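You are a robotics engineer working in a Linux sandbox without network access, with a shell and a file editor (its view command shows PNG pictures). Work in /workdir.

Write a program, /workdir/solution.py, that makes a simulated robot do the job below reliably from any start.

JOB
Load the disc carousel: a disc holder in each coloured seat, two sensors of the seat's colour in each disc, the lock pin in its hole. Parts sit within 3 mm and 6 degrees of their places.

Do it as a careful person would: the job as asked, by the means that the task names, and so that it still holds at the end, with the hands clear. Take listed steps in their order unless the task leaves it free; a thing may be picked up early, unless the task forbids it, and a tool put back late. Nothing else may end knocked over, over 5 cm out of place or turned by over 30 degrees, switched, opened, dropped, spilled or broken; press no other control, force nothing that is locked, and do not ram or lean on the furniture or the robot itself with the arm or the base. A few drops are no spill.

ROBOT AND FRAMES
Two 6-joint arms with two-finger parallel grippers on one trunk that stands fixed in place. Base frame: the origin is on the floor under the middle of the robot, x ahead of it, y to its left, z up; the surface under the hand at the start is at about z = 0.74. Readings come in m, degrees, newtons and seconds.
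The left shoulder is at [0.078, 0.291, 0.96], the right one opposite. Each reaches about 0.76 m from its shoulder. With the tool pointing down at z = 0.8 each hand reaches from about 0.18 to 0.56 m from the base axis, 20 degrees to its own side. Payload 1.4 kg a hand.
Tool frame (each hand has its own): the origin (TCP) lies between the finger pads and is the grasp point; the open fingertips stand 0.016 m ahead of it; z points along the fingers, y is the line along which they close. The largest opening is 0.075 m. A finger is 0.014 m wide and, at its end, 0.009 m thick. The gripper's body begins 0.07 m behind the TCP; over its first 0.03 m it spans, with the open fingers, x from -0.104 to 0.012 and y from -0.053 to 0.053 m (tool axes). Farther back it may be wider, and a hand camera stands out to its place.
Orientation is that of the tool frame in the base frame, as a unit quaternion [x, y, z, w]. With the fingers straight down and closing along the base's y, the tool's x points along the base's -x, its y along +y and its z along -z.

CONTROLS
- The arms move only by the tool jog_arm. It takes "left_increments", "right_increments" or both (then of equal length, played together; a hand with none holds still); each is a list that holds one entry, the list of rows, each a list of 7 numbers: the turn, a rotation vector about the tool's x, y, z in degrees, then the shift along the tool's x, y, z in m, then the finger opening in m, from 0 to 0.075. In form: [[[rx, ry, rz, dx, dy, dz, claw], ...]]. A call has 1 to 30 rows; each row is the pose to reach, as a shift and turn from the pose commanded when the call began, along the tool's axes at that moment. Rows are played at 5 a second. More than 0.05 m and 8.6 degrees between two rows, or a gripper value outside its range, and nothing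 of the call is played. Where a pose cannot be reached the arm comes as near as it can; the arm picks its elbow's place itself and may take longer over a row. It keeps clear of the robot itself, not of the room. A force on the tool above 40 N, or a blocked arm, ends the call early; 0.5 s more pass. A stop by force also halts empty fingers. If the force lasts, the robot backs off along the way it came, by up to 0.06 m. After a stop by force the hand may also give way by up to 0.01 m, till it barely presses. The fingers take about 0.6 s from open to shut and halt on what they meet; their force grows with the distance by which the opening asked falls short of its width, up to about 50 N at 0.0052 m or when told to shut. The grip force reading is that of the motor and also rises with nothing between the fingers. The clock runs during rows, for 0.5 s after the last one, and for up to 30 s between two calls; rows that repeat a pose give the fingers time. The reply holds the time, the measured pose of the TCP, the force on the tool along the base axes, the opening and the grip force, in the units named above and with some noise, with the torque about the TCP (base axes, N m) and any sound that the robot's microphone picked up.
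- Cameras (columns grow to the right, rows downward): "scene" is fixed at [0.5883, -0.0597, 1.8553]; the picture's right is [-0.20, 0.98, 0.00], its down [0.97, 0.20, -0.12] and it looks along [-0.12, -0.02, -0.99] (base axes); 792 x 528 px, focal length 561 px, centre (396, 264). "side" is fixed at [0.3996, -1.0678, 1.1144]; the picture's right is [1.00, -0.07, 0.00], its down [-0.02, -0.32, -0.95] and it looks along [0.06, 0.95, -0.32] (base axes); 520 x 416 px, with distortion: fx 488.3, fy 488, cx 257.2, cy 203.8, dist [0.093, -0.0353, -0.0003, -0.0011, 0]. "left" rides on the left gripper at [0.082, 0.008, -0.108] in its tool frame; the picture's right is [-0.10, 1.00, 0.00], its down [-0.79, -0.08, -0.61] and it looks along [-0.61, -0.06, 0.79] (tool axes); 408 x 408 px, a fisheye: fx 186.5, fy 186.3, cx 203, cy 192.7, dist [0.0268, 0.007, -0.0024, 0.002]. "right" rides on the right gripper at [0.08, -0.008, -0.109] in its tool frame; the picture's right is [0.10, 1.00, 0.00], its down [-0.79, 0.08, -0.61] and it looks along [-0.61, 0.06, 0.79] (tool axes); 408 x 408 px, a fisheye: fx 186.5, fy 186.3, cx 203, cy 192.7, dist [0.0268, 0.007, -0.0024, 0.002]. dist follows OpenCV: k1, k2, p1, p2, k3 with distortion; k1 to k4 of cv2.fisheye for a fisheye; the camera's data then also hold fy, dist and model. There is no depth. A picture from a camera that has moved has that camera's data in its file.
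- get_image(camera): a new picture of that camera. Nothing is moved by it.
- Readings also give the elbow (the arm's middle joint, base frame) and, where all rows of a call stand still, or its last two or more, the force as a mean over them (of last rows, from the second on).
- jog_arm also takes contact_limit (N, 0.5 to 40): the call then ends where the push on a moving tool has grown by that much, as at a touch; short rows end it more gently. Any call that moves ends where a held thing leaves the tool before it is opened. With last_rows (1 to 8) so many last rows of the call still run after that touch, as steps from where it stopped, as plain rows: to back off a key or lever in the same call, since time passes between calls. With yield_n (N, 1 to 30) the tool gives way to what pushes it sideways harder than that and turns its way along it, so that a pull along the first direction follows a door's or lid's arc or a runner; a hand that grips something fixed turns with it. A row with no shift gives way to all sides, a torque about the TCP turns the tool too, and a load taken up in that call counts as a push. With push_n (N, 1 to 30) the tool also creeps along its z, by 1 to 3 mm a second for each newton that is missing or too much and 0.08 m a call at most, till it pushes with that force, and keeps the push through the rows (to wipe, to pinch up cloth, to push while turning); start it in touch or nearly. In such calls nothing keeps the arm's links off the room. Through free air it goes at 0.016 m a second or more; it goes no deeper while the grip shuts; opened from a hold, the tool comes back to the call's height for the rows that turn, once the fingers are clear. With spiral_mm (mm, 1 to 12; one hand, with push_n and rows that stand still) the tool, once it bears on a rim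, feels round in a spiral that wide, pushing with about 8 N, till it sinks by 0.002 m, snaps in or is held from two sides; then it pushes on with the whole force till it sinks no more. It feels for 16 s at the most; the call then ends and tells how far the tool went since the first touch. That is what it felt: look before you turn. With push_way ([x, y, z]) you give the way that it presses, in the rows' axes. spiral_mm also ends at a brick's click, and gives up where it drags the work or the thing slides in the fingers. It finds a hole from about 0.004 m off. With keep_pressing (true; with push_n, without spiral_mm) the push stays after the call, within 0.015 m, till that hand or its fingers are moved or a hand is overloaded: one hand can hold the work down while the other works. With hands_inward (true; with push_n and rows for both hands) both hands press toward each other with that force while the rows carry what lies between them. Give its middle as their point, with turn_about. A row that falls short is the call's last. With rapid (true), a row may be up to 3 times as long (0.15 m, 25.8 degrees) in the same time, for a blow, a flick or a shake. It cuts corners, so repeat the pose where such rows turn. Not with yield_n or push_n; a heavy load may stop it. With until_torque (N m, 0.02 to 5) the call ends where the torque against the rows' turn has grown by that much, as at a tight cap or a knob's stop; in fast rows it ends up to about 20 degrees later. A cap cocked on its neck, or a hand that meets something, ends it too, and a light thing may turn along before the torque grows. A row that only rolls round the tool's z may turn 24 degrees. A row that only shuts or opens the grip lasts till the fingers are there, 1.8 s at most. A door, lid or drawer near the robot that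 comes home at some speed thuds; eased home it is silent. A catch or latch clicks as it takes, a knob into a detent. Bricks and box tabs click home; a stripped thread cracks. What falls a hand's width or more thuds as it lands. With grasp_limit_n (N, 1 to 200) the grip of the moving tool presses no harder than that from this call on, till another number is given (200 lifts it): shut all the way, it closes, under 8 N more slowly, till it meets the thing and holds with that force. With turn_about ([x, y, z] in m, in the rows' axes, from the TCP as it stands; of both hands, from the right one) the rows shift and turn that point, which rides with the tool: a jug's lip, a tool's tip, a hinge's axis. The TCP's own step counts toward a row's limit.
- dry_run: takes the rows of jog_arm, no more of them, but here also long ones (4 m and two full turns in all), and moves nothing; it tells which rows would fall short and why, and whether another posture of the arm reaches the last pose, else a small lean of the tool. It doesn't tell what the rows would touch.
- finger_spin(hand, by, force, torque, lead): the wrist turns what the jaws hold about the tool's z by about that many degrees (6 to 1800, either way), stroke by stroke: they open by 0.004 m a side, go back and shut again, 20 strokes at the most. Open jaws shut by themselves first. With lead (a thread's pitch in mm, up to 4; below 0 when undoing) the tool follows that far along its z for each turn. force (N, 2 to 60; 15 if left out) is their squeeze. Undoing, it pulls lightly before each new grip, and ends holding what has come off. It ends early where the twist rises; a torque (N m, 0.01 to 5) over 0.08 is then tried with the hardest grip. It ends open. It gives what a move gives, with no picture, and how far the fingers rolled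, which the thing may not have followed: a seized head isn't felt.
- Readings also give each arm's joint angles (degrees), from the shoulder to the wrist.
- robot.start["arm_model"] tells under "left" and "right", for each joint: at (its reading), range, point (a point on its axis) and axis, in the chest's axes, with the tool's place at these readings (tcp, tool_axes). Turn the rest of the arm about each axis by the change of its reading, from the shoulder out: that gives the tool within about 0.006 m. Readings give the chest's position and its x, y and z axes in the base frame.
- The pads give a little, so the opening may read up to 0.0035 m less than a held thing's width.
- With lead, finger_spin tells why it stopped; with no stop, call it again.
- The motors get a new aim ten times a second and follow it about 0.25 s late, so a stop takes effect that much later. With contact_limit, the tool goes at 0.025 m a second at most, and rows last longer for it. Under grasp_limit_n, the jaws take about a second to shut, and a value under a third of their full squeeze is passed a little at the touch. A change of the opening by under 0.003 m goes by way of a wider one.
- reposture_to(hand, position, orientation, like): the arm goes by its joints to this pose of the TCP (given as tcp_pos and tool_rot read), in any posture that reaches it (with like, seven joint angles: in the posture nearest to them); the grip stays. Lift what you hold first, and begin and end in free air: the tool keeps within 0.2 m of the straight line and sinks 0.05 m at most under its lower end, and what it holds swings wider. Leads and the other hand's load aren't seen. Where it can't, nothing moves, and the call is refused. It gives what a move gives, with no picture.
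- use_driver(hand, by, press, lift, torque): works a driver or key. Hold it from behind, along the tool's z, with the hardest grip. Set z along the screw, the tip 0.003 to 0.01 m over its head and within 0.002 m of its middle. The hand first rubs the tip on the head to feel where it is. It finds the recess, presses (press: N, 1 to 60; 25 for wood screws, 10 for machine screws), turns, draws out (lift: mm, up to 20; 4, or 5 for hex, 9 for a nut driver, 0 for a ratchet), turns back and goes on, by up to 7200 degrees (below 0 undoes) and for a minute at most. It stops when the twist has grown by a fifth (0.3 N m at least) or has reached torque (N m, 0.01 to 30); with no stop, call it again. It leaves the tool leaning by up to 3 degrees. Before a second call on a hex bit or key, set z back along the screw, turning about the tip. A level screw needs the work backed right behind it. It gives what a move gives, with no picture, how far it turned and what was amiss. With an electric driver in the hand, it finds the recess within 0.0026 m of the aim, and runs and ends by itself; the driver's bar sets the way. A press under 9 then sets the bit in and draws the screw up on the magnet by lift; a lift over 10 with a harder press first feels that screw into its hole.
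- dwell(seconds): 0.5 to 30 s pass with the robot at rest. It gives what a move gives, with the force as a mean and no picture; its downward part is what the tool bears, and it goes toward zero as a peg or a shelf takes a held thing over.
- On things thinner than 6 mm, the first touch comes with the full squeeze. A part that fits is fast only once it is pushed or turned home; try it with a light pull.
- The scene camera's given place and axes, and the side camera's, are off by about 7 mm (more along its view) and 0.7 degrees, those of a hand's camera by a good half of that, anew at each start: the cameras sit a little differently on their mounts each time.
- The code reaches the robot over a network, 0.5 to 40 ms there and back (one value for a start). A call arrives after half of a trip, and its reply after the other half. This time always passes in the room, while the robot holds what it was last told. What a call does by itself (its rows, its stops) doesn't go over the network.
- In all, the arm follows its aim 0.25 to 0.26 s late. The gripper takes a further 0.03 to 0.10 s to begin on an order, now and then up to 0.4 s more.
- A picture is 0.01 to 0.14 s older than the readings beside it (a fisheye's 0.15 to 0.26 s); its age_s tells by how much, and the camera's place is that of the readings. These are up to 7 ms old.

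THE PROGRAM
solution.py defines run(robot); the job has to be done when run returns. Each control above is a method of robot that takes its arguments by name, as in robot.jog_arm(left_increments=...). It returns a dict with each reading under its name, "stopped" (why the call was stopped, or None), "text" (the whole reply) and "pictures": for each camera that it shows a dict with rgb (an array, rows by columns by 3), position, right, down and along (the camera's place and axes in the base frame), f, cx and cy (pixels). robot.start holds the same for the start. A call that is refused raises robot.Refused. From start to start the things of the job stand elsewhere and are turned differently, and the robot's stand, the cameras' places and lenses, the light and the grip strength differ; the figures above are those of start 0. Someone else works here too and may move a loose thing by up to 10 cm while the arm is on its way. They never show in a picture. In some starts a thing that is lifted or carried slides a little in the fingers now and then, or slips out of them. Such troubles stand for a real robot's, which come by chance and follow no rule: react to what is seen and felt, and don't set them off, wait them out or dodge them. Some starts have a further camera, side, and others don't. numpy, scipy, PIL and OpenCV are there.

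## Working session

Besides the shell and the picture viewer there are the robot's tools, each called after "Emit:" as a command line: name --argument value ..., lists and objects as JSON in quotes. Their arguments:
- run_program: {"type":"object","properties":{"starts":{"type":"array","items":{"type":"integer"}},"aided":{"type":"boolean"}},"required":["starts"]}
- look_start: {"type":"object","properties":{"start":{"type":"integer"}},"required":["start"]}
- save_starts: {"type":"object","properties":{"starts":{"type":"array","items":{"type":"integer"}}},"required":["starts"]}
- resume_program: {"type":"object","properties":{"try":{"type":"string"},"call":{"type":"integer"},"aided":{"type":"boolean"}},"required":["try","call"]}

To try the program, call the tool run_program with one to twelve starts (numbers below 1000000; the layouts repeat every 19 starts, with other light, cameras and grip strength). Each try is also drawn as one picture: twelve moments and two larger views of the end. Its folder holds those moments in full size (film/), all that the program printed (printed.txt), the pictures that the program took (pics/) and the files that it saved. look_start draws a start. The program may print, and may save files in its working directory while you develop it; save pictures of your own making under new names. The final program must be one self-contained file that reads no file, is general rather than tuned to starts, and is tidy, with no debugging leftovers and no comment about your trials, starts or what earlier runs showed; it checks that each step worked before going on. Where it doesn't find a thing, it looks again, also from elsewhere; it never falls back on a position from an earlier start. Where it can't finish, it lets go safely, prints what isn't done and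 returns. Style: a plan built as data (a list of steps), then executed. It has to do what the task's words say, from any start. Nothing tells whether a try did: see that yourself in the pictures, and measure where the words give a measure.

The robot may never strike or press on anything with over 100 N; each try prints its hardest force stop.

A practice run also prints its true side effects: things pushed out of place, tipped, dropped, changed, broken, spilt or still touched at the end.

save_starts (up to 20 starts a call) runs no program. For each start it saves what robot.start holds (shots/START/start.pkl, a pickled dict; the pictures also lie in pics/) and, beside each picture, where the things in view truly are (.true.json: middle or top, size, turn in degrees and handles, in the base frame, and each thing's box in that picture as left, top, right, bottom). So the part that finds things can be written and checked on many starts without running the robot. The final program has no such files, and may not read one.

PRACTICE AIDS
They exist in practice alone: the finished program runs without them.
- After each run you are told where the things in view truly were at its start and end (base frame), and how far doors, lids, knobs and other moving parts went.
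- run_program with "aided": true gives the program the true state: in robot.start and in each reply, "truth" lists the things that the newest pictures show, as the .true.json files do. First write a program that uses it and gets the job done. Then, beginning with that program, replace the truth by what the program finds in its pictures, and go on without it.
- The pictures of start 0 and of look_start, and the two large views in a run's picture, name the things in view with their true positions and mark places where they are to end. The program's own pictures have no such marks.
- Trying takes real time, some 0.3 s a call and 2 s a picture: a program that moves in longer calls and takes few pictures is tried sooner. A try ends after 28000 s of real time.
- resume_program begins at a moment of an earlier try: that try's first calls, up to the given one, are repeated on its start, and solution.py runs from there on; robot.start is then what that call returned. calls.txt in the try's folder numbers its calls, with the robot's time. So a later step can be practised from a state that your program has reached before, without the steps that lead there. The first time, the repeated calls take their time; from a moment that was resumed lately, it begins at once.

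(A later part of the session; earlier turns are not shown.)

```bash
cd /workdir; cat src/p2_vision.py
```

```text
# ---------------------------------------------------------------- pictures

def camera_pose(picture):
    axes = np.c_[picture["right"], picture["down"], picture["along"]]
    return pose(Rotation.from_matrix(axes).as_matrix(), picture["position"])


class View:
    """A picture, its camera's pose, and which of its pixels are hidden."""

    def __init__(self, picture, frame):
        self.lens, self.frame = picture, frame
        self.rgb = picture["rgb"].astype(np.float32)
        self.hidden = np.zeros(self.rgb.shape[:2], np.uint8)
        if picture.get("model") == "fisheye":
            rows, columns = np.indices(self.hidden.shape)
            self.hidden[np.hypot(columns - picture["cx"], rows - picture["cy"]) > 1.16 * picture["f"]] = 1

    def pixels(self, points):
        """Where points given in the camera's frame show."""
        lens, across, depth = self.lens, points[..., :2], points[..., 2:]
        focal = np.array([lens["f"], lens.get("fy", lens["f"])])
        centre = np.array([lens["cx"], lens["cy"]])
        if lens.get("model") != "fisheye":
            return focal * across / np.maximum(depth, MM) + centre - 0.5
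        radius = np.hypot(across[..., :1], across[..., 1:]) + 1e-12
        angle = np.minimum(np.arctan2(radius, depth), 1.6)
        return focal * across / radius * angle * np.polyval([*lens["dist"][::-1], 1], angle ** 2) + centre

    def project(self, points):
        return self.pixels((points - self.frame[:3, 3]) @ self.frame[:3, :3])

    def cover(self, solids):
        """A mask of the pixels of convex solids, each given by its corners."""
        mask = np.zeros_like(self.hidden)
        for corners in solids:
            outline = cv2.convexHull(np.rint(self.project(corners) * 16).astype(np.int32))
            cv2.fillConvexPoly(mask, outline, 1, shift=4)
        return mask

    def sample(self, pixels, hidden):
        """The colours at pixels, and whether they are in sight."""
        pixels = pixels.astype(np.float32)
        colours = cv2.remap(self.rgb, pixels, None, cv2.INTER_CUBIC)
        return colours, cv2.remap(hidden, pixels, None, cv2.INTER_NEAREST, borderValue=1) == 0

    def plan(self, low, high, height, step):
        """A level plane's grid points and their pixels; rows run along x."""
        x, y = [np.arange(a, b, step) for a, b in zip(low, high)]
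        grid = np.stack(np.broadcast_arrays(x[:, None], y[None, :], height), -1)
        return grid, self.project(grid)


def hand_solids(tool, opening):
    fingers = finger_points(opening, FINGER[:, 0], 2)
    pieces = [finger[k:k + 2].reshape(-1, 3) for finger in fingers for k in range(len(FINGER) - 1)]
    return [moved(tool, piece) for piece in pieces + [BODY]]


def solid_of(part):
    return moved(part.frame, part.kind.bulk.prism(0, part.kind.height))


# ---------------------------------------------------------------- edges

# An edge is a row: point, direction along it, direction outward, and the tint that fades outward.
BRIGHT = np.ones(3) / np.sqrt(3)


def tint_of(colour):
    paint = SORTS[colour].paint
    return -BRIGHT if paint is None else unit(paint - np.mean(paint))


def edge_rows(points, along, outward, tint):
    return np.stack(np.broadcast_arrays(points, along, outward, tint), 1)


def level_edges(points, heights, normals, tint):
    outward = np.c_[normals, np.zeros(len(normals))]
    return edge_rows(np.c_[points, heights], np.cross(Z, outward), outward, tint)


def moved_edges(frame, edges):
    edges = edges.copy()
    edges[:, :3] = edges[:, :3] @ frame[:3, :3].T
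    edges[:, 0] += frame[:3, 3]
    return edges


def solid_edges(section, low, high, eye, tint):
    """The outline of a prism as it is seen from a point above it."""
    facing = ((eye[:2] - section.points) * section.normals).sum(1) > 0
    edges = [level_edges(section.points, np.where(facing, low, high), section.normals, tint)[::3]]
    heights = np.arange(low + 2 * MM, high - 1.5 * MM, 2.5 * MM)
    for index in np.flatnonzero(facing != np.roll(facing, 1)):
        points = np.c_[np.tile(section.points[index], (len(heights), 1)), heights]
        side = unit(np.cross(np.r_[eye[:2] - section.points[index], 0], Z))
        edges.append(edge_rows(points, Z, side * np.sign(side[:2] @ section.points[index]), tint))
    return np.concatenate(edges)


def pocket_edges(section, low, high, eye, tint):
    """The outline of what is seen of a pocket's floor; the tint is the floor's."""
    near = ((eye[:2] - section.points) * section.normals).sum(1) > 0
    own, other = np.where(near, high, low), np.where(near, low, high)
    through = eye[:2] + (section.points - eye[:2]) * ((eye[2] - other) / (eye[2] - own))[:, None]
    seen = section.gap(through) < -np.where(near, 0.1, 0.05) * (high - low)
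    return level_edges(section.points, own, section.normals, tint)[::3][seen[::3]]


def seat_edges(eye):
    edges = []
    for colour, seat in SEATS.items():
        local, top = moved(inverse(seat), eye[None])[0], RING_TOP - SEAT_FLOOR
        ring = solid_edges(RING, PLATE_TOP - SEAT_FLOOR, top, local, tint_of(colour))
        floor = pocket_edges(SEAT, 0, top, local, -tint_of(colour))
        edges.append(moved_edges(seat, np.concatenate([ring, floor])))
    return np.concatenate(edges)


def part_edges(colour, eye, seated=False):
    """The edges of a part in its own frame, for an eye given in that frame."""
    kind = SORTS[colour].kind
    edges = solid_edges(kind.head, kind.head_low, kind.height, eye, tint_of(colour))
    if kind is not DISC_KIND:
        return edges
    x, y, z = edges[:, 0].T
    marked = (x > DISC.flat - MM) & (np.abs(y) < 12.5 * MM) & (z > 0)
    edges = [edges[~marked & ~(seated & (z < 6 * MM))]]
    mark = solid_edges(MARK, kind.height, kind.height, eye, BRIGHT)
    edges.append(moved_edges(standing(MARK_PLACE, 0), mark[mark[:, 2, 0] < 0.5]))
    for slot in SLOTS.values():
        local = moved(inverse(slot), eye[None])[0]
        edges.append(moved_edges(slot, pocket_edges(SLOT, 0, SLOT_DEPTH, local, BRIGHT))[::2])
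    return np.concatenate(edges)


def finger_edges(opening):
    """The outline of the fingers as the hand's camera sees it, in the tool frame."""
    heights = np.arange(13, -42, -2.5) * MM
    near, far, thickness = finger_at(heights)
    outer = np.c_[near, opening / 2 + thickness, heights]
    inner = np.c_[far, np.full(len(far), opening / 2), heights][heights > -28 * MM]
    tip = np.array([[near[0], opening / 2 + 1.2 * MM, FINGER[0, 0]]])
    edges = np.concatenate([edge_rows(outer, np.gradient(outer, axis=0), Y, -BRIGHT),
                            edge_rows(inner, np.gradient(inner, axis=0), -Y, -BRIGHT),
                            edge_rows(tip, Y, Z, -BRIGHT)])
    mirrored = edges.copy()
    mirrored[:, :3, 1] *= -1
    return np.concatenate([edges, mirrored])


def trace(view, hidden, frame, edges, reach):
    """Look across each edge, up to reach pixels, for the fall of its tint.

    The frame is the edges' in the camera's. Gives the edges' points that were found,
    the pixels and normals at which they were, and how many edges were in sight.
    """
    points = moved(frame, edges[:, 0])
    start = view.pixels(points)
    along, outward = [view.pixels(points + 1e-5 * unit(edges[:, k]) @ frame[:3, :3].T) - start
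                      for k in (1, 2)]
    normals = unit(along[:, ::-1] * (1, -1))
    normals *= np.sign((normals * outward).sum(1, keepdims=True))
    offsets = np.arange(-reach - 2, reach + 2.01, 0.25)
    colours, seen = view.sample(start[:, None] + offsets[:, None] * normals[:, None], hidden)
    tinted = (colours * edges[:, None, 3]).sum(-1)
    fall = -4 * ndimage.gaussian_filter1d(tinted, 2.5, axis=1, order=1)
    seen = ndimage.minimum_filter1d(seen.astype(np.uint8), 13, axis=1) > 0
    peaks = (fall >= np.roll(fall, 1, 1)) & (fall >= np.roll(fall, -1, 1)) & (fall > 4) & seen
    merit = np.where(peaks & (np.abs(offsets) <= reach), fall / (1 + (offsets / reach) ** 2), 0)
    found = np.flatnonzero(merit.max(1) > 0)
    best = merit[found].argmax(1)
    before, at, after = [fall[found, best + k] for k in (-1, 0, 1)]
    offset = offsets[best] + 0.125 * (before - after) / (before - 2 * at + after - 1e-9)
    pixels = start[found] + offset[:, None] * normals[found]
    return edges[found, 0], pixels, normals[found], seen[:, len(offsets) // 2].sum()


Fit = namedtuple("Fit", "steps information matched share")


def fit_edges(sights, spread, reaches):
    """The six-vector, near zero by the given spread, that lays edges on their pictures.

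    A sight is a view, its hidden pixels, a function from six-vectors to the edges' frames
    in the camera's frame, and a function from the eye's place in that frame to the edges.
    """
    spread = np.diag(spread) if np.ndim(spread) == 1 else spread
    state, probes = np.zeros(6), np.vstack([np.zeros(6), 1e-6 * np.eye(6)])
    for reach in reaches:
        traces = []
        for view, hidden, frames, edges in sights:
            frame = frames(spread @ state)
            traces.append(trace(view, hidden, frame, edges(inverse(frame)[:3, 3]), reach))
        for _ in range(3):
            misses = np.hstack([((view.pixels(moved(frames(spread @ state + probes), points))
                                  - pixels) * normals).sum(-1)
                                for (view, _, frames, _), (points, pixels, normals, _) in zip(sights, traces)])
            miss, slopes = misses[0], (misses[1:] - misses[0]) / 1e-6
            tolerance = reach / 4
            weights = 1 / (tolerance ** 2 + miss ** 2) / 4
            information = (slopes * weights) @ slopes.T
            state = state - np.linalg.solve(spread.T @ information @ spread + np.eye(6),
                                            spread.T @ (slopes @ (weights * miss)) + state)
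    matched = int((np.abs(miss) < 0.8).sum())
    return Fit(spread @ state, information, matched, matched / max(sum(t[3] for t in traces), 1))


def fit_part(view, hidden, colour, frame, spread, reaches, seated=False):
    """A part's frame fitted to its edges; the spread is along and about its own axes."""
    relative = inverse(view.frame) @ frame
    sight = (view, hidden, lambda steps: relative @ nudge(steps), lambda eye: part_edges(colour, eye, seated))
    fit = fit_edges([sight], np.array(spread), reaches)
    return frame @ nudge(fit.steps), fit


# ---------------------------------------------------------------- finding things

def peak_of(scores):
    return np.unravel_index(scores.argmax(), scores.shape)


def round_kernel(inner, outer, step):
    span = np.arange(-round(outer / step), round(outer / step) + 1) * step
    radius = np.hypot(span[:, None], span[None, :])
    kernel = ((radius >= inner) & (radius <= outer)).astype(np.float32)
    return kernel / kernel.sum()


def find_seats(view, centre, half, yaws):
    """The carousel's frame, roughly, from where the five coloured rings show."""
    step = 3 * MM
    grid, pixels = view.plan(np.subtract(centre, half), np.add(centre, half), RING_TOP, step)
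    colours, seen = view.sample(pixels, view.hidden)
    rings = {}
    for colour in SEATS:
        tinted = (colours @ tint_of(colour) * seen).astype(np.float32)
        band, inside, outside = [cv2.filter2D(tinted, -1, round_kernel(a * MM, b * MM, step))
                                 for a, b in ((29.5, 37.5), (0, 25), (40, 44))]
        rings[colour] = np.sqrt(np.maximum(band - (inside + outside) / 2, 0))
    best = (-1, None)
    for yaw in yaws:
        scores = sum(ndimage.shift(rings[colour], -(turn(Z, yaw) @ seat[:3, 3])[:2] / step, order=0)
                     for colour, seat in SEATS.items())
        if scores.max() > best[0]:
            best = (scores.max(), standing(*grid[peak_of(scores)][:2], 0, yaw))
    return best[1]


def table_colour(view, hidden):
    """The table's colour in a view."""
    _, pixels = view.plan((-0.17, -0.5), (0.2, 0.5), 0, 8 * MM)
    colours, seen = view.sample(pixels, hidden)
    colours = colours[seen & (colours.min(-1) > 50)]
    if len(colours) < 50:
        return np.array([140.0, 160.0, 175.0])
    warmth = colours[:, 0] / colours[:, 2]
    return np.median(colours[warmth <= np.percentile(warmth, 60)], 0)


def likeness(colours, table, colour):
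    """How well pixels agree with a sort of part, or with the table: from 0 to 1."""
    relative = (np.maximum(colours, 0) + 4) / (table + 4)
    red, green, blue = np.moveaxis(relative, -1, 0)
    brightness = (red + green + blue) / 3
    chroma = ((2 * red - green - blue) / np.sqrt(6) + 1j * (green - blue) / np.sqrt(2)) / brightness
    if colour in ("table", "black"):
        plain = np.clip(3 - np.abs(chroma) / 0.04, 0, 1) * np.clip((brightness - 0.4) / 0.15, 0, 1)
        dark = np.clip((0.9 - brightness) / 0.12, 0, 1) * np.clip(5 - np.abs(chroma) / 0.1, 0, 1)
        return plain if colour == "table" else dark * (1 - plain)
    sort = SORTS[colour]
    off_hue = np.abs(np.angle(chroma * np.exp(-1j * sort.hue * DEG))) / DEG
    leeway = 11 if abs(sort.hue) < 45 else 22
    return np.clip(np.abs(chroma) / sort.saturation * 4 - 1.3, 0, 1) * np.clip(2 - off_hue / leeway, 0, 1)


def overlap(view, hidden, table, colour, frames):
    """How well a part at each of some frames explains the colours round it: from 0 to 1."""
    kind = SORTS[colour].kind
    middle = (kind.head_low + kind.height) / 2
    centre, half = frames[0][:3, 3], kind.head.half.max() + 12 * MM
    _, pixels = view.plan(centre[:2] - half, centre[:2] + half, centre[2] + middle, half / 20)
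    colours, seen = view.sample(pixels, hidden)
    alike = likeness(colours, table, colour)[seen]
    scores = []
    for frame in frames:
        corners = view.project(moved(frame, kind.head.prism(kind.head_low, kind.height)))
        outline = cv2.convexHull(corners.astype(np.float32))[:, 0]
        normals = unit(np.roll(outline, -1, 0) - outline)[:, ::-1] * (1, -1)
        depth = (pixels[seen] @ normals.T - (outline * normals).sum(1)).max(1, initial=-np.inf)
        inside = np.clip(0.5 - depth, 0, 1)
        scores.append(np.minimum(inside, alike).sum() / (np.maximum(inside, alike).sum() + 1e-6))
    return np.array(scores) * min(1.0, seen.mean() / 0.6)


def mark_yaw(view, hidden, frame):
    """The yaw at which a disc's white mark and slots show best."""
    yaws = np.arange(0, 360, 4) * DEG
    mark = box_points((23, -9, 20), (24, 9, 20), (2, 7, 1))
    beside = np.vstack([box_points((19, side * 16, 20), (21, side * 17, 20), (2, 2, 1)) for side in (-1, 1)]
                       + [box_points((-23.5, -9, 20), (-25, 9, 20), (2, 5, 1)),
                          box_points((0, -20, 20), (0, 20, 20), (1, 9, 1))])
    frames = pose(turn(Z, yaws), frame[:3, 3])
    levels = []
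    for points in (mark, beside):
        colours, seen = view.sample(view.project(moved(frames, points)), hidden)
        levels.append((colours.min(-1) * seen).sum(1) / np.maximum(seen.sum(1), 4))
    return yaws[np.argmax(levels[0] - levels[1])]


def examine(view, hidden, table, colour, frame):
    """The part that stands about at a frame, fitted to its outline."""
    kind = SORTS[colour].kind
    grain = np.linalg.norm(frame[:3, 3] - view.frame[:3, 3]) / view.lens["f"]
    reach = np.clip(4 * MM / grain, 2, 6)
    if kind is DISC_KIND:
        frame = standing(*frame[:3, 3], mark_yaw(view, hidden, frame))
        frame, _ = fit_part(view, hidden, colour, frame, (4 * MM, 4 * MM, 0, 0, 0, 0), (reach, 2))
        frame = standing(*frame[:3, 3], mark_yaw(view, hidden, frame))
    elif kind is SENSOR_KIND:
        frames = [standing(*frame[:3, 3], yaw) for yaw in np.arange(0, 180, 12) * DEG]
        frame = frames[overlap(view, hidden, table, colour, frames).argmax()]
    spread = (3 * MM, 3 * MM, 0, 0, 0, 0 if kind is PIN_KIND else 10 * DEG)
    frame, fit = fit_part(view, hidden, colour, frame, spread, (reach, 2.5, 2, 1.5))
    return Part(colour, frame, grain, overlap(view, hidden, table, colour, [frame])[0] * np.sqrt(fit.share))


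def find_parts(view, hidden, low, high, colours=SORTS):
    """The parts that stand on the table within a rectangle, with how well each matches."""
    step, rim = 2 * MM, 50 * MM
    table = table_colour(view, hidden)
    plans, parts = {}, []
    for colour in colours:
        kind = SORTS[colour].kind
        if kind not in plans:
            height = (kind.head_low + kind.height) / 2
            grid, pixels = view.plan(np.subtract(low, rim), np.add(high, rim), height, step)
            shown, seen = view.sample(pixels, hidden)
            size = kind.head.half.max()
            around = round_kernel(size + 6 * MM, size + 16 * MM, step)
            on_table = cv2.filter2D(likeness(shown, table, "table") * seen, -1, around) > 0.2
            within = ((grid[..., :2] > low) & (grid[..., :2] < high)).all(-1)
            plans[kind] = grid, shown, seen, within & on_table, size, around
        grid, shown, seen, possible, size, around = plans[kind]
        alike = likeness(shown, table, colour) * seen
        scores = cv2.filter2D(alike, -1, round_kernel(0, size, step)) - cv2.filter2D(alike, -1, around)
        scores = cv2.GaussianBlur(scores, (0, 0), 1.5) * possible
        for _ in range(SORTS[colour].count + 2):
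            if scores.max() < 0.25:
                break
            centre = grid[peak_of(scores)]
            scores[np.linalg.norm(grid - centre, axis=-1) < 1.6 * size] = 0
            parts.append(examine(view, hidden, table, colour, standing(*centre[:2])))
    return parts


def find_backdrop(view):
    """Where the free table ends behind the carousel, at the instruction card: x for each y."""
    hidden = view.hidden | view.cover([PLATE.prism(0, RING_TOP)])
    grid, pixels = view.plan((0.14, -0.7), (0.5, 0.7), 0, 2 * MM)
    colours, seen = view.sample(pixels, hidden)
    other = seen & (likeness(colours, table_colour(view, hidden), "table") < 0.5)
    other = ndimage.binary_opening(ndimage.binary_closing(other, np.ones((3, 3))), np.ones((10, 45)))
    other[-1] = True
    ends = grid[other.argmax(0), 0, 0]
    middle = np.abs(grid[0, :, 1]) < 0.35
    return grid[0, middle, 1], ndimage.minimum_filter1d(ends, 11)[middle]


def locate_carousel(picture):
    """The scene camera's view in the carousel's frame, and that frame in the base frame."""
    table = standing(0, 0, TABLE_HEIGHT)
    view = View(picture, inverse(table) @ camera_pose(picture))
    rough = find_seats(view, (0.42, 0.0), (0.36, 0.5), np.arange(-180, 180, 3) * DEG)
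    relative = inverse(view.frame) @ rough
    sight = (view, view.hidden, lambda steps: relative @ nudge(steps), seat_edges)
    fit = fit_edges([sight], np.array([6 * MM, 6 * MM, 0, 0, 0, 3 * DEG]), (4, 3, 2, 2))
    view.frame = inverse(relative @ nudge(fit.steps))
    return (view, table @ rough @ nudge(fit.steps)) if fit.matched > 120 else (None, None)
```

```bash
cd /workdir; cat src/p3_arm.py
```

```text
# ---------------------------------------------------------------- arms

class Chain:
    """One arm's six joints in the base frame, as its motors read them."""

    JOINTS = [0, 1, 3, 4, 5, 6]
    UPRIGHT = np.array([0, 0, 90, 90, 90, 0]) * DEG

    def __init__(self, start, side):
        model = start["arm_model"][side]
        chest = pose(np.array(start["chest axes"]).T, start["chest position"])
        self.limits = np.radians(model["range"])[self.JOINTS]
        self.first = self.zero = np.radians(model["at"])[self.JOINTS]
        self.points = moved(chest, np.array(model["point"])[self.JOINTS])
        self.axes = unit(np.array(model["axis"])[self.JOINTS]) @ chest[:3, :3].T
        self.tool = chest @ pose(Rotation.from_matrix(np.array(model["tool_axes"]).T).as_matrix(), model["tcp"])
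        self.tool, self.points, self.axes = self.links(self.UPRIGHT)
        self.zero = self.UPRIGHT
        self.signs = np.sign(self.axes[range(6), [2, 1, 1, 1, 0, 2]])

    def links(self, joints):
        """The tool's frame, and each joint's point and axis."""
        frame, points, axes = pose(position=0 * joints[..., :3]), [], []
        for k, (point, axis) in enumerate(zip(self.points, self.axes)):
            points.append(frame[..., :3, :3] @ point + frame[..., :3, 3])
            axes.append(frame[..., :3, :3] @ axis)
            rotation = turn(axis, joints[..., k] - self.zero[k])
            frame = frame @ pose(rotation, point - rotation @ point)
        return frame @ self.tool, np.stack(points, -2), np.stack(axes, -2)

    def forward(self, joints):
        return self.links(joints)[0]

    def solve(self, tool):
        """The joints for tool frames, and how far they stay from a limit or a straight elbow."""
        def planar(vector):
            return vector[..., 0] - 1j * vector[..., 2]

        points = self.points
        rotation = tool[..., :3, :3] @ self.tool[:3, :3].T
        wrist_at_zero = np.r_[points[5, :2], points[4, 2]]
        wrist = tool[..., :3, 3] - rotation @ (self.tool[:3, 3] - wrist_at_zero) - points[0]
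        swing = np.arctan2(wrist[..., 1], wrist[..., 0])
        rest = turn(Z, -swing) @ rotation
        pitch = np.arctan2(rest[..., 0, 2], rest[..., 2, 2])
        lean = -np.arcsin(np.clip(rest[..., 1, 2], -1, 1))
        roll = np.arctan2(rest[..., 1, 0], rest[..., 1, 1])
        span = (np.hypot(wrist[..., 0], wrist[..., 1]) - 1j * wrist[..., 2] - planar(points[1] - points[0])
                - planar(wrist_at_zero - points[3]) * np.exp(1j * pitch))
        upper, fore = planar(points[2] - points[1]), planar(points[3] - points[2])
        bend = np.arccos(np.clip((abs(span) ** 2 - abs(upper) ** 2 - abs(fore) ** 2) / (2 * abs(upper * fore)), -1, 1))
        elbow = bend - np.angle(fore / upper)
        shoulder = np.angle(span / (upper + fore * np.exp(1j * elbow)))
        joints = self.UPRIGHT + self.signs * np.stack([swing, shoulder, elbow, pitch - shoulder - elbow, lean, roll], -1)
        room = np.minimum(joints - self.limits[:, 0], self.limits[:, 1] - joints).min(-1)
        return joints, np.minimum(room, (bend - 12 * DEG) / 2)

    def weight(self, joints):
        """The torque of the arm's own weight on each joint, roughly."""
        tool, points, axes = self.links(joints)
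        centres = [(points[..., k, :] + points[..., k + 1, :]) / 2 for k in (1, 2, 3)]
        centres += [points[..., 5, :], tool[..., :3, :3] @ (-0.044, 0, -0.09) + tool[..., :3, 3]]
        torques = np.zeros(joints.shape)
        for link, (centre, mass) in enumerate(zip(centres, (1.2, 1.0, 0.45, 0.4, 0.6)), 1):
            levers = np.cross(centre[..., None, :] - points, -9.81 * mass * Z)
            torques += (axes * levers).sum(-1) * (np.arange(6) <= link)
        return torques


class Calibration:
    """Where an arm's camera truly is for given readings, learnt from views of the seats."""

    # Six numbers each: base, joint offsets, sag per N m, play by weight, play by motion, camera.
    MEAN = np.array([[0, 0, 0, 0, 0, 0], [0, 0, 0, 0, 0, 0], [0, 0.05, 0.07, 0.4, 0.65, 0],
                     [0, 0, 0, 0.15, 0.05, 0], [0.14, 0.07, 0.03, 0.03, 0.08, 0.04], [0, 0, 0, 0, 0, 0]]) * DEG
    SPREAD = np.array([[25 * MM, 25 * MM, 8 * MM, 0.3 * DEG, 0.3 * DEG, 2.5 * DEG],
                       np.array([0, 2, 2, 2, 2, 2]) * DEG, np.array([0, 0.05, 0.08, 0.25, 0.4, 0]) * DEG,
                       np.array([0, 0, 0, 0.15, 0.1, 0]) * DEG, np.full(6, 0.05 * DEG),
                       [5 * MM, 5 * MM, 5 * MM, 0.8 * DEG, 0.8 * DEG, 0.8 * DEG]])
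    SCATTER = np.array([0.35 * MM] * 3 + [0.07 * DEG] * 3)

    def __init__(self, chain, mount, carousel):
        self.chain, self.mount, self.carousel = chain, mount, carousel
        self.state, self.covariance, self.views = np.zeros(36), np.eye(36), []

    def terms(self, state):
        return np.moveaxis(self.MEAN + self.SPREAD * state.reshape(state.shape[:-1] + (6, 6)), -2, 0)

    @property
    def play(self):
        return np.maximum(self.terms(self.state)[4], 0.01 * DEG)

    def ends(self, terms):
        """The base frame in the carousel's, and the camera's frame in the tool's."""
        shoulder = pose(position=self.chain.points[0])
        return inverse(self.carousel) @ shoulder @ nudge(terms[0]) @ inverse(shoulder), self.mount @ nudge(terms[5])

    def droop(self, joints, terms):
        weight = self.chain.weight(joints)
        return terms[1] + terms[2] * weight + terms[3] * np.tanh(weight / 0.1)

    def camera(self, joints, slack, state=None):
        terms = self.terms(self.state if state is None else state)
        base, eye = self.ends(terms)
        return base @ self.chain.forward(joints + self.droop(joints, terms) - terms[4] * slack) @ eye

    def joints(self, cameras):
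        """The readings for camera frames, with the play in the middle, and their margins."""
        terms = self.terms(self.state)
        base, eye = self.ends(terms)
        true = self.chain.solve(inverse(base) @ cameras @ inverse(eye))[0]
        joints = true - self.droop(true - terms[1], terms)
        room = np.minimum(joints - self.chain.limits[:, 0], self.chain.limits[:, 1] - joints).min(-1)
        return joints, np.minimum(room, (np.minimum(true[..., 2], joints[..., 2]) - 12 * DEG) / 2)

    def misses(self, joints, slack, cameras):
        """How far the model is from camera frames, and the slopes of that."""
        states = self.state + np.vstack([np.zeros(36), 1e-4 * np.eye(36)])
        misses = steps_of(inverse(cameras) @ self.camera(joints, slack, states[:, None]))
        return misses[0], np.moveaxis(misses[1:] - misses[0], 0, -1) / 1e-4

    def spread(self, joints, slack):
        """The square root of the camera frame's covariance."""
        slopes = self.misses(joints[None], slack[None], self.camera(joints, slack)[None])[1][0]
        return np.linalg.cholesky(slopes @ self.covariance @ slopes.T + np.diag((1.5 * self.SCATTER) ** 2))

    def learn(self, joints, slack, camera, information):
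        noise = np.linalg.inv(information + np.eye(6)) + np.diag(self.SCATTER ** 2)
        self.views.append((joints, slack, camera, np.linalg.inv(np.linalg.cholesky(noise))))
        joints, slack, cameras, whiten = map(np.array, zip(*self.views))
        for _ in range(3):
            misses, slopes = self.misses(joints, slack, cameras)
            misses, slopes = (whiten @ misses[..., None])[..., 0], whiten @ slopes
            trust = np.ones(len(misses))
            if len(misses) > 6:
                trust = (1 + (misses ** 2).sum(1) / 25) ** -0.5
            misses, slopes = (misses * trust[:, None]).ravel(), (slopes * trust[:, None, None]).reshape(-1, 36)
            self.covariance = np.linalg.inv(slopes.T @ slopes + np.eye(36))
            self.state = self.state - self.covariance @ (slopes.T @ misses + self.state)


CRUISE = 0.165


class Arm:
    """One arm with its gripper and camera. Its tool frames are true ones, in the carousel's frame."""

    # A joint trails its command by up to FRICTION; on turning back that changes by STICK per step.
    FRICTION = np.array([0.27, 0.75, 0.6, 0.4, 0.38, 0.42]) * DEG
    STICK = np.array([1.2, 4.0, 3.0, 2.5, 2.0, 3.0])

    def __init__(self, robot, side, carousel):
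        self.robot, self.side = robot, side
        self.outward = 1 if side == "left" else -1
        self.chain = Chain(robot.start, side)
        self.joints = self.command = self.chain.first
        self.slack = np.zeros(6)
        self.opening, self.width = WIDEST, robot.start[side + "_width"]
        self.mount = inverse(self.chain.forward(self.joints)) @ camera_pose(robot.start["pictures"][side])
        self.model = Calibration(self.chain, self.mount, carousel)
        self.trim = np.eye(4)
        self.parked = False

    @property
    def tool(self):
        return self.trim @ self.model.camera(self.joints, self.slack) @ inverse(self.mount)

    @property
    def shoulder(self):
        return moved(inverse(self.model.carousel), self.chain.points[:1])[0]

    def reach(self, tools):
        """The joints for tool frames, and their margins."""
        return self.model.joints(inverse(self.trim) @ tools @ self.mount)

    def solids(self):
        """The whole arm, generously, as convex solids."""
        tool, points, _ = self.chain.links(self.joints)
        cube = box_points((-65,) * 3, (65,) * 3, (2, 2, 2))
        links = [np.vstack([points[a] + cube, points[b] + cube]) for a, b in ((0, 2), (2, 3), (3, 5))]
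        hand = moved(tool, box_points((-130, -80, -150), (130, 80, 40), (2, 2, 2)))
        return [moved(inverse(self.model.carousel), solid) for solid in links + [hand]]

    def note(self, joints):
        self.slack = np.clip(self.slack + (joints - self.joints) / self.model.play, -1, 1)
        self.joints = joints

    def read(self, reply):
        """Take the joints from a reply: its angles, refined by its finer reading of the tool."""
        joints = np.radians(reply[self.side + "_joint angles"])[Chain.JOINTS]
        told = pose(Rotation.from_quat(reply[self.side + "_tool_rot"]).as_matrix(), reply[self.side + "_tcp_pos"])
        misses = steps_of(inverse(told) @ self.chain.forward(joints + np.vstack([np.zeros(6), 1e-6 * np.eye(6)])))
        misses = misses / np.array([0.06 * MM] * 3 + [0.05 * DEG] * 3)
        slopes = (misses[1:] - misses[0]) / 1e-6
        self.note(joints - np.linalg.solve(slopes @ slopes.T + np.eye(6) / (0.04 * DEG) ** 2, slopes @ misses[0]))
        self.width = reply[self.side + "_width"]

    def send(self, commands, **options):
        """Play joint commands, a row each, with more rows between those that lie far apart."""
        rows = []
        for start, end in zip([self.command, *commands], commands):
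            for count in range(1, 200):
                frames = self.chain.forward(np.linspace(start, end, count + 1))
                steps = steps_of(inverse(frames[:-1]) @ frames[1:])
                if max(np.linalg.norm(steps[:, :3], axis=1).max() / 0.045,
                       np.linalg.norm(steps[:, 3:], axis=1).max() / (8.2 * DEG)) < 1:
                    break
            rows.extend(np.linspace(start, end, count + 1)[1:])
        for first in range(0, len(rows), 30):
            batch = np.array(rows[first:first + 30])
            steps = steps_of(inverse(self.chain.forward(self.command)) @ self.chain.forward(batch))
            table = np.c_[steps[:, 3:] / DEG, steps[:, :3], np.full(len(batch), self.opening)]
            reply = self.robot.jog_arm(**{self.side + "_increments": [table.tolist()]}, **options)
            self.command = batch[-1]
            self.read(reply)
            if reply["stopped"]:
                self.command = self.joints
                raise Trouble(f"the {self.side} arm was stopped: {reply['stopped']}")
        return reply

    def follow(self, path, hold=0, learnt=False):
        """Move along joint waypoints, leading each joint by its play and its friction."""
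        play, lag = self.model.play, self.command - self.joints
        limit = np.maximum(self.FRICTION, np.abs(lag)) if learnt else self.FRICTION
        joints, slack, commands = self.joints, self.slack, []
        for goal in path:
            travel = goal - (joints - play * slack)
            slack = np.clip(slack + np.sign(travel) * np.maximum(np.abs(travel) / (0.02 * DEG) - 1, 0), -1, 1)
            step = goal + play * slack - joints
            lag = np.clip(lag + self.STICK * step, np.where(step < 0, -limit, np.minimum(lag, -limit)),
                          np.where(step > 0, limit, np.maximum(lag, limit)))
            joints = joints + step
            commands.append(joints + lag)
        return self.send(commands + commands[-1:] * hold)

    def line(self, goal, step=10 * MM, hold=0, start=None):
        """Move the tool straight to a frame, by about one step a row."""
        start = self.tool if start is None else start
        change = steps_of(inverse(start) @ goal)
        count = max(1, round(np.linalg.norm(change[:3]) / step))
        path, margins = self.reach(start @ nudge(np.arange(1, count + 1)[:, None] / count * change))
        if margins.min() < -3 * DEG:
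            raise Trouble(f"the {self.side} arm can't reach")
        return self.follow(path, hold)

    def within_reach(self, tool, pull=0.0):
        """The frame itself or, tilted or drawn towards the shoulder, the nearest that can be reached."""
        outward = unit((tool[:3, 3] - self.shoulder) * (1, 1, 0))
        tilts, pulls = [grid.ravel() for grid in np.meshgrid(np.arange(-24, 31) * DEG, np.linspace(0, pull, 21))]
        frames = pose(turn(np.cross(outward, Z), tilts) @ tool[:3, :3], tool[:3, 3] - pulls[:, None] * outward)
        lack = np.maximum(2 * DEG - self.reach(frames)[1], 0)
        return frames[np.argmin(np.abs(tilts) + 5 * pulls + 20 * lack)]

    def travel(self, goal, hold=1):
        """Rise, swing over everything and come down to a frame."""
        def upright(frame):
            rise = max(CRUISE - frame[2, 3], 0)
            heights = np.linspace(0, rise, 1 + int(np.ceil(rise / (25 * MM))))[1:]
            return [frame] + [self.within_reach(lifted(frame, height), height / 4) for height in heights]

        up, down = self.reach(np.array(upright(self.tool)))[0], self.reach(np.array(upright(goal)))[0]
        count = int(np.abs(down[-1] - up[-1]).max() / (20 * DEG)) + 2
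        over = []
        for joints in np.linspace(up[-1], down[-1], count + 1)[1:-1]:
            frame = self.model.camera(joints, np.zeros(6)) @ inverse(self.mount)
            over.append(self.reach(self.within_reach(lifted(frame, max(CRUISE - frame[2, 3], 0)), 0.05))[0])
        self.parked = False
        self.follow([*up[1:], up[-1], *over, down[-1], *down[::-1]], hold)

    def station(self, position, turned=0.0, tilt=0.0):
        """A frame to look or wait from, near a position, turned from the shoulder's bearing."""
        offset = (position - self.shoulder)[:2]
        bearing, distance = np.arctan2(offset[1], offset[0]), np.linalg.norm(offset)
        place = self.shoulder[:2] + offset * np.clip(distance, 0.28, 0.58) / distance
        return self.within_reach(pose(pointing(bearing + turned, tilt), (*place, position[2])), 0.15)

    def park(self):
        if not self.parked:
            aside = self.model.carousel[:3, :3].T @ (0.12, 0.26 * self.outward, 0)
            self.travel(self.station(self.shoulder * (1, 1, 0) + aside + 0.23 * Z), hold=0)
            self.parked = True

    def miss(self, goal, point=PAD):
        """How far a point of the tool is from where it is at a frame."""
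        return (moved(self.tool, point[None]) - moved(goal, point[None]))[0]

    def settle(self, goal, tolerance, point=PAD, rounds=8):
        """Correct the tool until a point of it is within a tolerance of its goal."""
        for _ in range(rounds):
            askew = np.linalg.norm(steps_of(inverse(goal) @ self.tool)[3:])
            if np.linalg.norm(self.miss(goal, point) * (1, 1, 0.5)) < tolerance and askew < tolerance / 0.04:
                return True
            self.follow([self.reach(goal)[0]], learnt=True)
        return False

    def grip(self, opening, **options):
        self.opening = float(np.clip(opening, 0, WIDEST))
        return self.send([self.command], **options)

    def look(self, standing_on_plate=(), held=None):
        """Take a picture, and fit the camera's frame to the seats that show in it."""
        picture = self.robot.get_image(camera=self.side)["pictures"][self.side]
        self.note(self.chain.solve(camera_pose(picture) @ inverse(self.model.mount))[0])
        view = View(picture, self.model.camera(self.joints, self.slack))
        spread = self.model.spread(self.joints, self.slack)
        tool = view.frame @ inverse(self.mount)
        view.hidden |= cv2.dilate(view.cover(hand_solids(tool, self.width)), np.ones((3, 3)))
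        hidden = view.hidden | view.cover([solid_of(part) for part in standing_on_plate])
        if held is not None:
            hidden |= view.cover([solid_of(Part(held.colour, tool @ held.frame))])
        guess, reaches = view.frame, (4, 3, 2, 1.5)
        if len(self.model.views) < 4:
            view.frame = guess = inverse(find_seats(view, (0, 0), (0.2, 0.2), [0.0])) @ guess
            reaches = (10, 8, 6) + reaches
        sight = (view, hidden, lambda steps: inverse(guess @ nudge(steps)), seat_edges)
        fit = fit_edges([sight], spread, reaches)
        view.located = fit.matched > 60 and fit.share > 0.5
        if view.located:
            view.frame = guess @ nudge(fit.steps)
            self.model.learn(self.joints, self.slack, view.frame, fit.information)
        else:
            view.frame = self.model.camera(self.joints, self.slack)
        self.trim = view.frame @ inverse(self.model.camera(self.joints, self.slack))
        view.width, view.fit = self.width, fit
        return view

    def find_fingers(self, views):
        """Fit the camera's place on the hand to the fingers' outline."""
        sights = [(view, np.zeros_like(view.hidden), lambda steps: inverse(self.model.mount @ nudge(steps)),
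                   lambda eye, view=view: finger_edges(view.width)) for view in views]
        fit = fit_edges(sights, np.array([5 * MM] * 3 + [0.3 * DEG] * 3), (14, 10, 7, 5, 3, 2, 1.5))
        if fit.share < 0.5:
            raise Trouble(f"the {self.side} camera doesn't show the fingers")
        self.mount = self.model.mount @ nudge(fit.steps)
        return fit
```

```bash
cd /workdir; cat src/p4_plan.py src/p5_job.py; cat dev/build.sh dev/wrap.py dev/ed.py dev/lib.py dev/lay.py
```

```text
# ---------------------------------------------------------------- choosing grasps and ways

HEADINGS = np.arange(24) * 15 * DEG
TILTS = np.array([-30, -20, -10, 0, 10, 20, 30, 38]) * DEG
HOVER = 35 * MM

# The tool's frame in the part's, the part's width there, and how little the grasp is liked.
Grasp = namedtuple("Grasp", "frame width cost")
# One carry: who takes the part, how, and to which frame.
Leg = namedtuple("Leg", "arm grasp goal cost")


def grasps_of(kind):
    grasps = []
    for heading in HEADINGS:
        across = abs(np.sin(heading))
        centre, width, cost = kind.grip_height * Z, 2 * kind.head.half[0], 0.0
        if kind is DISC_KIND and across > 0.999:
            centre, width = centre - (DISC.half[0] - DISC.flat) / 2 * X, DISC.half[0] + DISC.flat
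        elif kind is SENSOR_KIND and across < 0.001:
            width, cost = 2 * kind.head.half[1], 0.5
        elif across < 0.999 and (kind is SENSOR_KIND or kind is DISC_KIND and across > 0.72):
            continue
        for tilt in TILTS:
            axes = pointing(heading, tilt)
            awkward = (tilt / (30 * DEG)) ** 2 * (1 if tilt > 0 else 2)
            grasps.append(Grasp(pose(axes, centre - axes @ PAD), width, cost + awkward))
    return grasps


def twins(kind, frame):
    """The frames in which a part looks the same as in the given one."""
    yaws = {DISC_KIND: HEADINGS[:1], SENSOR_KIND: HEADINGS[::12], PIN_KIND: HEADINGS}[kind]
    return frame @ pose(turn(Z, yaws))


class Room:
    """What the hands have to keep clear of, besides the parts."""

    def __init__(self, carousel, backdrop):
        self.backdrop = backdrop
        self.fixed = STATION + [Obstacle(Section(150, 380), inverse(carousel) @ standing(0.01, 0, TABLE_HEIGHT), 0.135)]

    def clearance(self, points, parts):
        """The least distance of each set of points from anything."""
        x, y, z = np.moveaxis(points, -1, 0)
        card = 0.87 * (np.interp(y, *self.backdrop, left=9, right=9) - x + np.minimum(z, 0.3) / 1.8)
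        least = np.minimum(z + 6 * MM, card).min(-1)
        low, high = points.min(-2), points.max(-2)
        for section, frame, top in self.fixed + [part.obstacle for part in parts]:
            beyond = np.maximum(low - frame[:3, 3], frame[:3, 3] - high)[:, :2].max(1)
            near = (beyond < np.linalg.norm(section.half) + 0.02) & (low[:, 2] < top + 0.02)
            if near.any():
                aside, above = section.gap(moved(inverse(frame), points[near])), z[near] - top
                gaps = np.where((aside > 0) & (above > 0), np.hypot(aside, above), np.maximum(aside, above))
                least[near] = np.minimum(least[near], gaps.min(-1))
        return least

    def costs(self, arm, frames, grasps, spare, parts):
        """For each frame of a part and each grasp: the cost of the arm being there."""
        tools = frames[:, None] @ np.array([grasp.frame for grasp in grasps])
        margins = np.minimum(arm.reach(tools)[1], arm.reach(lifted(tools, HOVER))[1])
        widths = np.array([grasp.width for grasp in grasps])
        costs = np.full(margins.shape, np.inf)
        for width in set(widths):
            chosen = (margins > 2 * DEG) & (widths == width)
            if chosen.any():
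                gaps = self.clearance(moved(tools[chosen], hand_points(min(width + spare, WIDEST))), parts)
                cramped = 2 * np.maximum(1 - gaps / (12 * MM), 0) ** 2
                strained = 2 * np.maximum(1 - margins[chosen] / (12 * DEG), 0) ** 2
                costs[chosen] = np.where(gaps > 1.5 * MM, cramped + strained, np.inf)
        return costs

    def spots(self, arms, part, others):
        """Free places on the table where a part may be set down on its way."""
        grid = box_points((-165, -300, 0), (240, 300, 0), (28, 41, 1))
        room = self.clearance(grid[:, None] + 8 * MM * Z, others + [Part("black", standing(9, 9))])
        gaps = np.min([o.section.gap(moved(inverse(o.frame), grid))
                       for o in self.fixed + [other.obstacle for other in others]]
                      + [np.interp(grid[:, 1], *self.backdrop) - grid[:, 0]], 0) - part.kind.bulk.half.max()
        stretch = np.max([np.linalg.norm((grid - arm.shoulder)[:, :2], axis=1) for arm in arms], 0)
        merit = np.where(gaps > 10 * MM, np.minimum(gaps, 45 * MM) * 3 - np.maximum(stretch, 0.42), -np.inf)
        spots = []
        while len(spots) < 8 and np.isfinite(merit.max()):
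            spots.append(grid[merit.argmax()])
            merit[np.linalg.norm(grid - spots[-1], axis=1) < 40 * MM] = -np.inf
        return spots

    def route(self, arms, part, goal, parts):
        """The cheapest legs that take a part to its goal: one, or two by way of the table."""
        others = [other for other in parts if other is not part]
        grasps, goals = grasps_of(part.kind), twins(part.kind, goal)
        dislike = np.array([grasp.cost for grasp in grasps])
        takes = np.array([self.costs(arm, part.frame[None], grasps, TAKE_SPARE, others)[0] for arm in arms]) + dislike
        puts = np.array([self.costs(arm, goals, grasps, PUT_SPARE, others) for arm in arms])
        direct = takes[:, None] + puts
        a, g, k = np.unravel_index(direct.argmin(), direct.shape)
        routes = [[Leg(arms[a], grasps[k], goals[g], direct[a, g, k])]]
        if direct.min() > DETOUR and np.isfinite(takes.min()) and np.isfinite(puts.min()):
            yaws = {DISC_KIND: HEADINGS, SENSOR_KIND: HEADINGS[:12], PIN_KIND: HEADINGS[:1]}[part.kind]
            useful = [arm for arm, take, put in zip(arms, takes, puts) if min(take.min(), put.min()) < np.inf]
            for spot in self.spots(useful, part, others):
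                frames = pose(turn(Z, HEADINGS), spot)
                there = np.array([self.costs(arm, frames, grasps, TAKE_SPARE, others) for arm in arms])
                first = takes[:, None] + there
                second = (puts.min(1) + dislike)[:, None] + there
                y = (first.min((0, 2)) + second.min((0, 2))).argmin()
                a, k = np.unravel_index(first[:, y].argmin(), takes.shape)
                b, m = np.unravel_index(second[:, y].argmin(), takes.shape)
                routes.append([Leg(arms[a], grasps[k], frames[y], first[a, y, k] + DETOUR),
                               Leg(arms[b], grasps[m], goals[puts[b, :, m].argmin()], second[b, y, m])])
        return min(routes, key=cost_of)


def cost_of(route):
    return sum(leg.cost for leg in route)


TAKE_SPARE, PUT_SPARE, DETOUR = 14 * MM, 7 * MM, 2.0


# ---------------------------------------------------------------- the job

# Places to look from: x, y towards the arm's own side, z; turn to that side, tilt; opening.
SURVEY = [((-0.10, 0.08, 0.21), 0, 0, 75), ((-0.09, -0.04, 0.17), 65, 5, 75), ((0.0, 0.0, 0.17), 0, 30, 45),
          ((0.0, 0.10, 0.17), -70, 5, 15), ((0.10, 0.22, 0.17), -85, 15, 75),
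          ((-0.06, 0.38, 0.19), -95, 0, 75), ((-0.08, 0.36, 0.21), 0, 0, 75)]
TABLE_AREA = ((-0.21, -0.62), (0.30, 0.62))


class Job:
    def __init__(self, robot):
        self.robot, self.parts = robot, []
        view, self.carousel = locate_carousel(robot.start["pictures"]["scene"])
        self.scene_frame = view.frame
        self.arms = [Arm(robot, side, self.carousel) for side in ("left", "right")]

    def scene_view(self):
        view = View(self.robot.get_image(camera="scene")["pictures"]["scene"], self.scene_frame)
        view.hidden |= view.cover([solid for arm in self.arms for solid in arm.solids()])
        return view

    def survey(self):
        for arm in self.arms:
            arm.park()
        scene = self.scene_view()
        self.room = Room(self.carousel, find_backdrop(scene))
        self.views = [scene]
        for arm in self.arms:
            views = []
            for (x, y, z), turned, tilt, opening in SURVEY:
                arm.opening = opening * MM
                arm.travel(arm.station(np.array([x, y * arm.outward, z]), turned * arm.outward * DEG, tilt * DEG))
                views.append(arm.look())
            arm.find_fingers(views)
            arm.park()
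            self.views += views


#!/bin/sh
cd /workdir; cat src/p[0-9]*.py $@ > solution.py; python3 -m py_compile solution.py && rm -rf __pycache__
import pickle, time, traceback
np.set_printoptions(precision=4,suppress=True,linewidth=200)
LOG=[];NOTES=[]
class Logged:
    def __init__(s,robot): s.r=robot;s.start=robot.start;s.Refused=robot.Refused
    def __getattr__(s,name):
        def call(**kw):
            t=time.time();r=getattr(s.r,name)(**kw);LOG.append((name,kw,r,time.time()-t));return r
        return call
_send=Arm.send
def send(s,commands,**kw):
    q0,c0=s.joints,s.command
    try: return _send(s,commands,**kw)
    finally: NOTES.append(('send',len(LOG),s.side,dict(q0=q0,c0=c0,cmds=np.array(commands),q=s.joints,slack=s.slack,tool=s.tool,opening=s.opening,width=s.width)))
Arm.send=send
_look=Arm.look
def look(s,*a,**kw):
    before=s.model.camera(s.joints,s.slack)
    v=_look(s,*a,**kw)
    NOTES.append(('look',len(LOG),s.side,dict(frame=v.frame,located=v.located,fit=tuple(v.fit),q=s.joints,slack=s.slack,width=s.width,mount=s.mount,state=s.model.state,before=before,hidden=np.packbits(v.hidden))))
    return v
Arm.look=look
def logged(body):
    def run(robot):
        LOG.append(('start',{},robot.start,0));t=time.time()
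        try: body(Logged(robot))
        except Exception: print(traceback.format_exc(limit=-4))
        finally:
            pickle.dump((LOG,NOTES),open('log.pkl','wb'));print('real',round(time.time()-t),'in calls',round(sum(l[3] for l in LOG)),'calls',len(LOG))
    return run
def sub(f,a,b,n=1):
    f='/workdir/'+(f if '/' in f else [x for x in __import__('glob').glob('src/'+f+'*.py',root_dir='/workdir')][0])
    s=open(f).read();assert s.count(a)>=1,('missing',a);assert n!=1 or s.count(a)==1,('many',a);open(f,'w').write(s.replace(a,b))
def between(f,a,b,new):
    f='/workdir/'+(f if '/' in f else [x for x in __import__('glob').glob('src/'+f+'*.py',root_dir='/workdir')][0])
    s=open(f).read();i=s.index(a);j=s.index(b,i) if b else len(s);open(f,'w').write(s[:i]+new+s[j:])
import glob,pickle,json,time,sys
for f in sorted(glob.glob('/workdir/src/p[0-9]*.py')): exec(compile(open(f).read(),f,'exec'))
np.set_printoptions(precision=4,suppress=True,linewidth=200)
def sv(n,im): cv2.imwrite('/workdir/tmp/'+n,np.ascontiguousarray(im[...,::-1]) if im.ndim==3 else im)
def truth(s):
    names={}
    for c in ('scene','side','left','right'):
        for t in json.load(open(f'/workdir/shots/{s}/pics/000_{c}.true.json'))['things']: names[(t['name'],tuple(t['centre']))]=t
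    return [tpart(t) for t in names.values()]
def tpart(t):
    n=t['name'];col='black' if 'disc' in n else 'orange' if 'pin' in n else n.split('-')[0]
    F=standing(*t['centre'][:2],t['centre'][2]-t['size'][2]/2,t['yaw']*DEG)
    return Part(col,F)
def big(view,s=3): return cv2.resize(view.lens['rgb'],None,fx=s,fy=s,interpolation=cv2.INTER_CUBIC)
def dots(im,uv,s=3,col=(255,0,255)):
    for u in (uv+.5)*s-.5:
        if np.abs(u).max()<5000: cv2.circle(im,(int(round(u[0]*16)),int(round(u[1]*16))),12,col,-1,cv2.LINE_AA,4)
    return im
def drawpart(im,view,p,s=3,col=(255,0,255),seated=False):
    e=part_edges(p.colour,(inverse(p.frame)@view.frame)[:3,3],seated)
    return dots(im,view.project(moved(p.frame,e[:,0])),s,col)
from lib import *
import types
CC=pickle.load(open('tmp/car2.pkl','rb'))
def layout(s):
    st=pickle.load(open(f'shots/{s}/start.pkl','rb'))
    C,(by,bx)=CC[s];C=standing(np.round((C[0,3]-0.03)/0.05)*0.05+0.03,np.round((C[1,3]-0.03)/0.05)*0.05+0.03,0.74)
    bx=np.where(bx<0.155,0.5,bx)
    robot=types.SimpleNamespace(start=st)
    arms=[Arm(robot,sd,C) for sd in ('left','right')]
    room=Room(C,(by,bx))
    P=truth(s)
    for p in P:
        p.frame=inverse(C)@p.frame@standing(0,0,0,-90*DEG if p.colour=='black' else 90*DEG)
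        if p.colour=='black': p.frame=p.frame@standing(0.002,0)
    return C,arms,room,P
```

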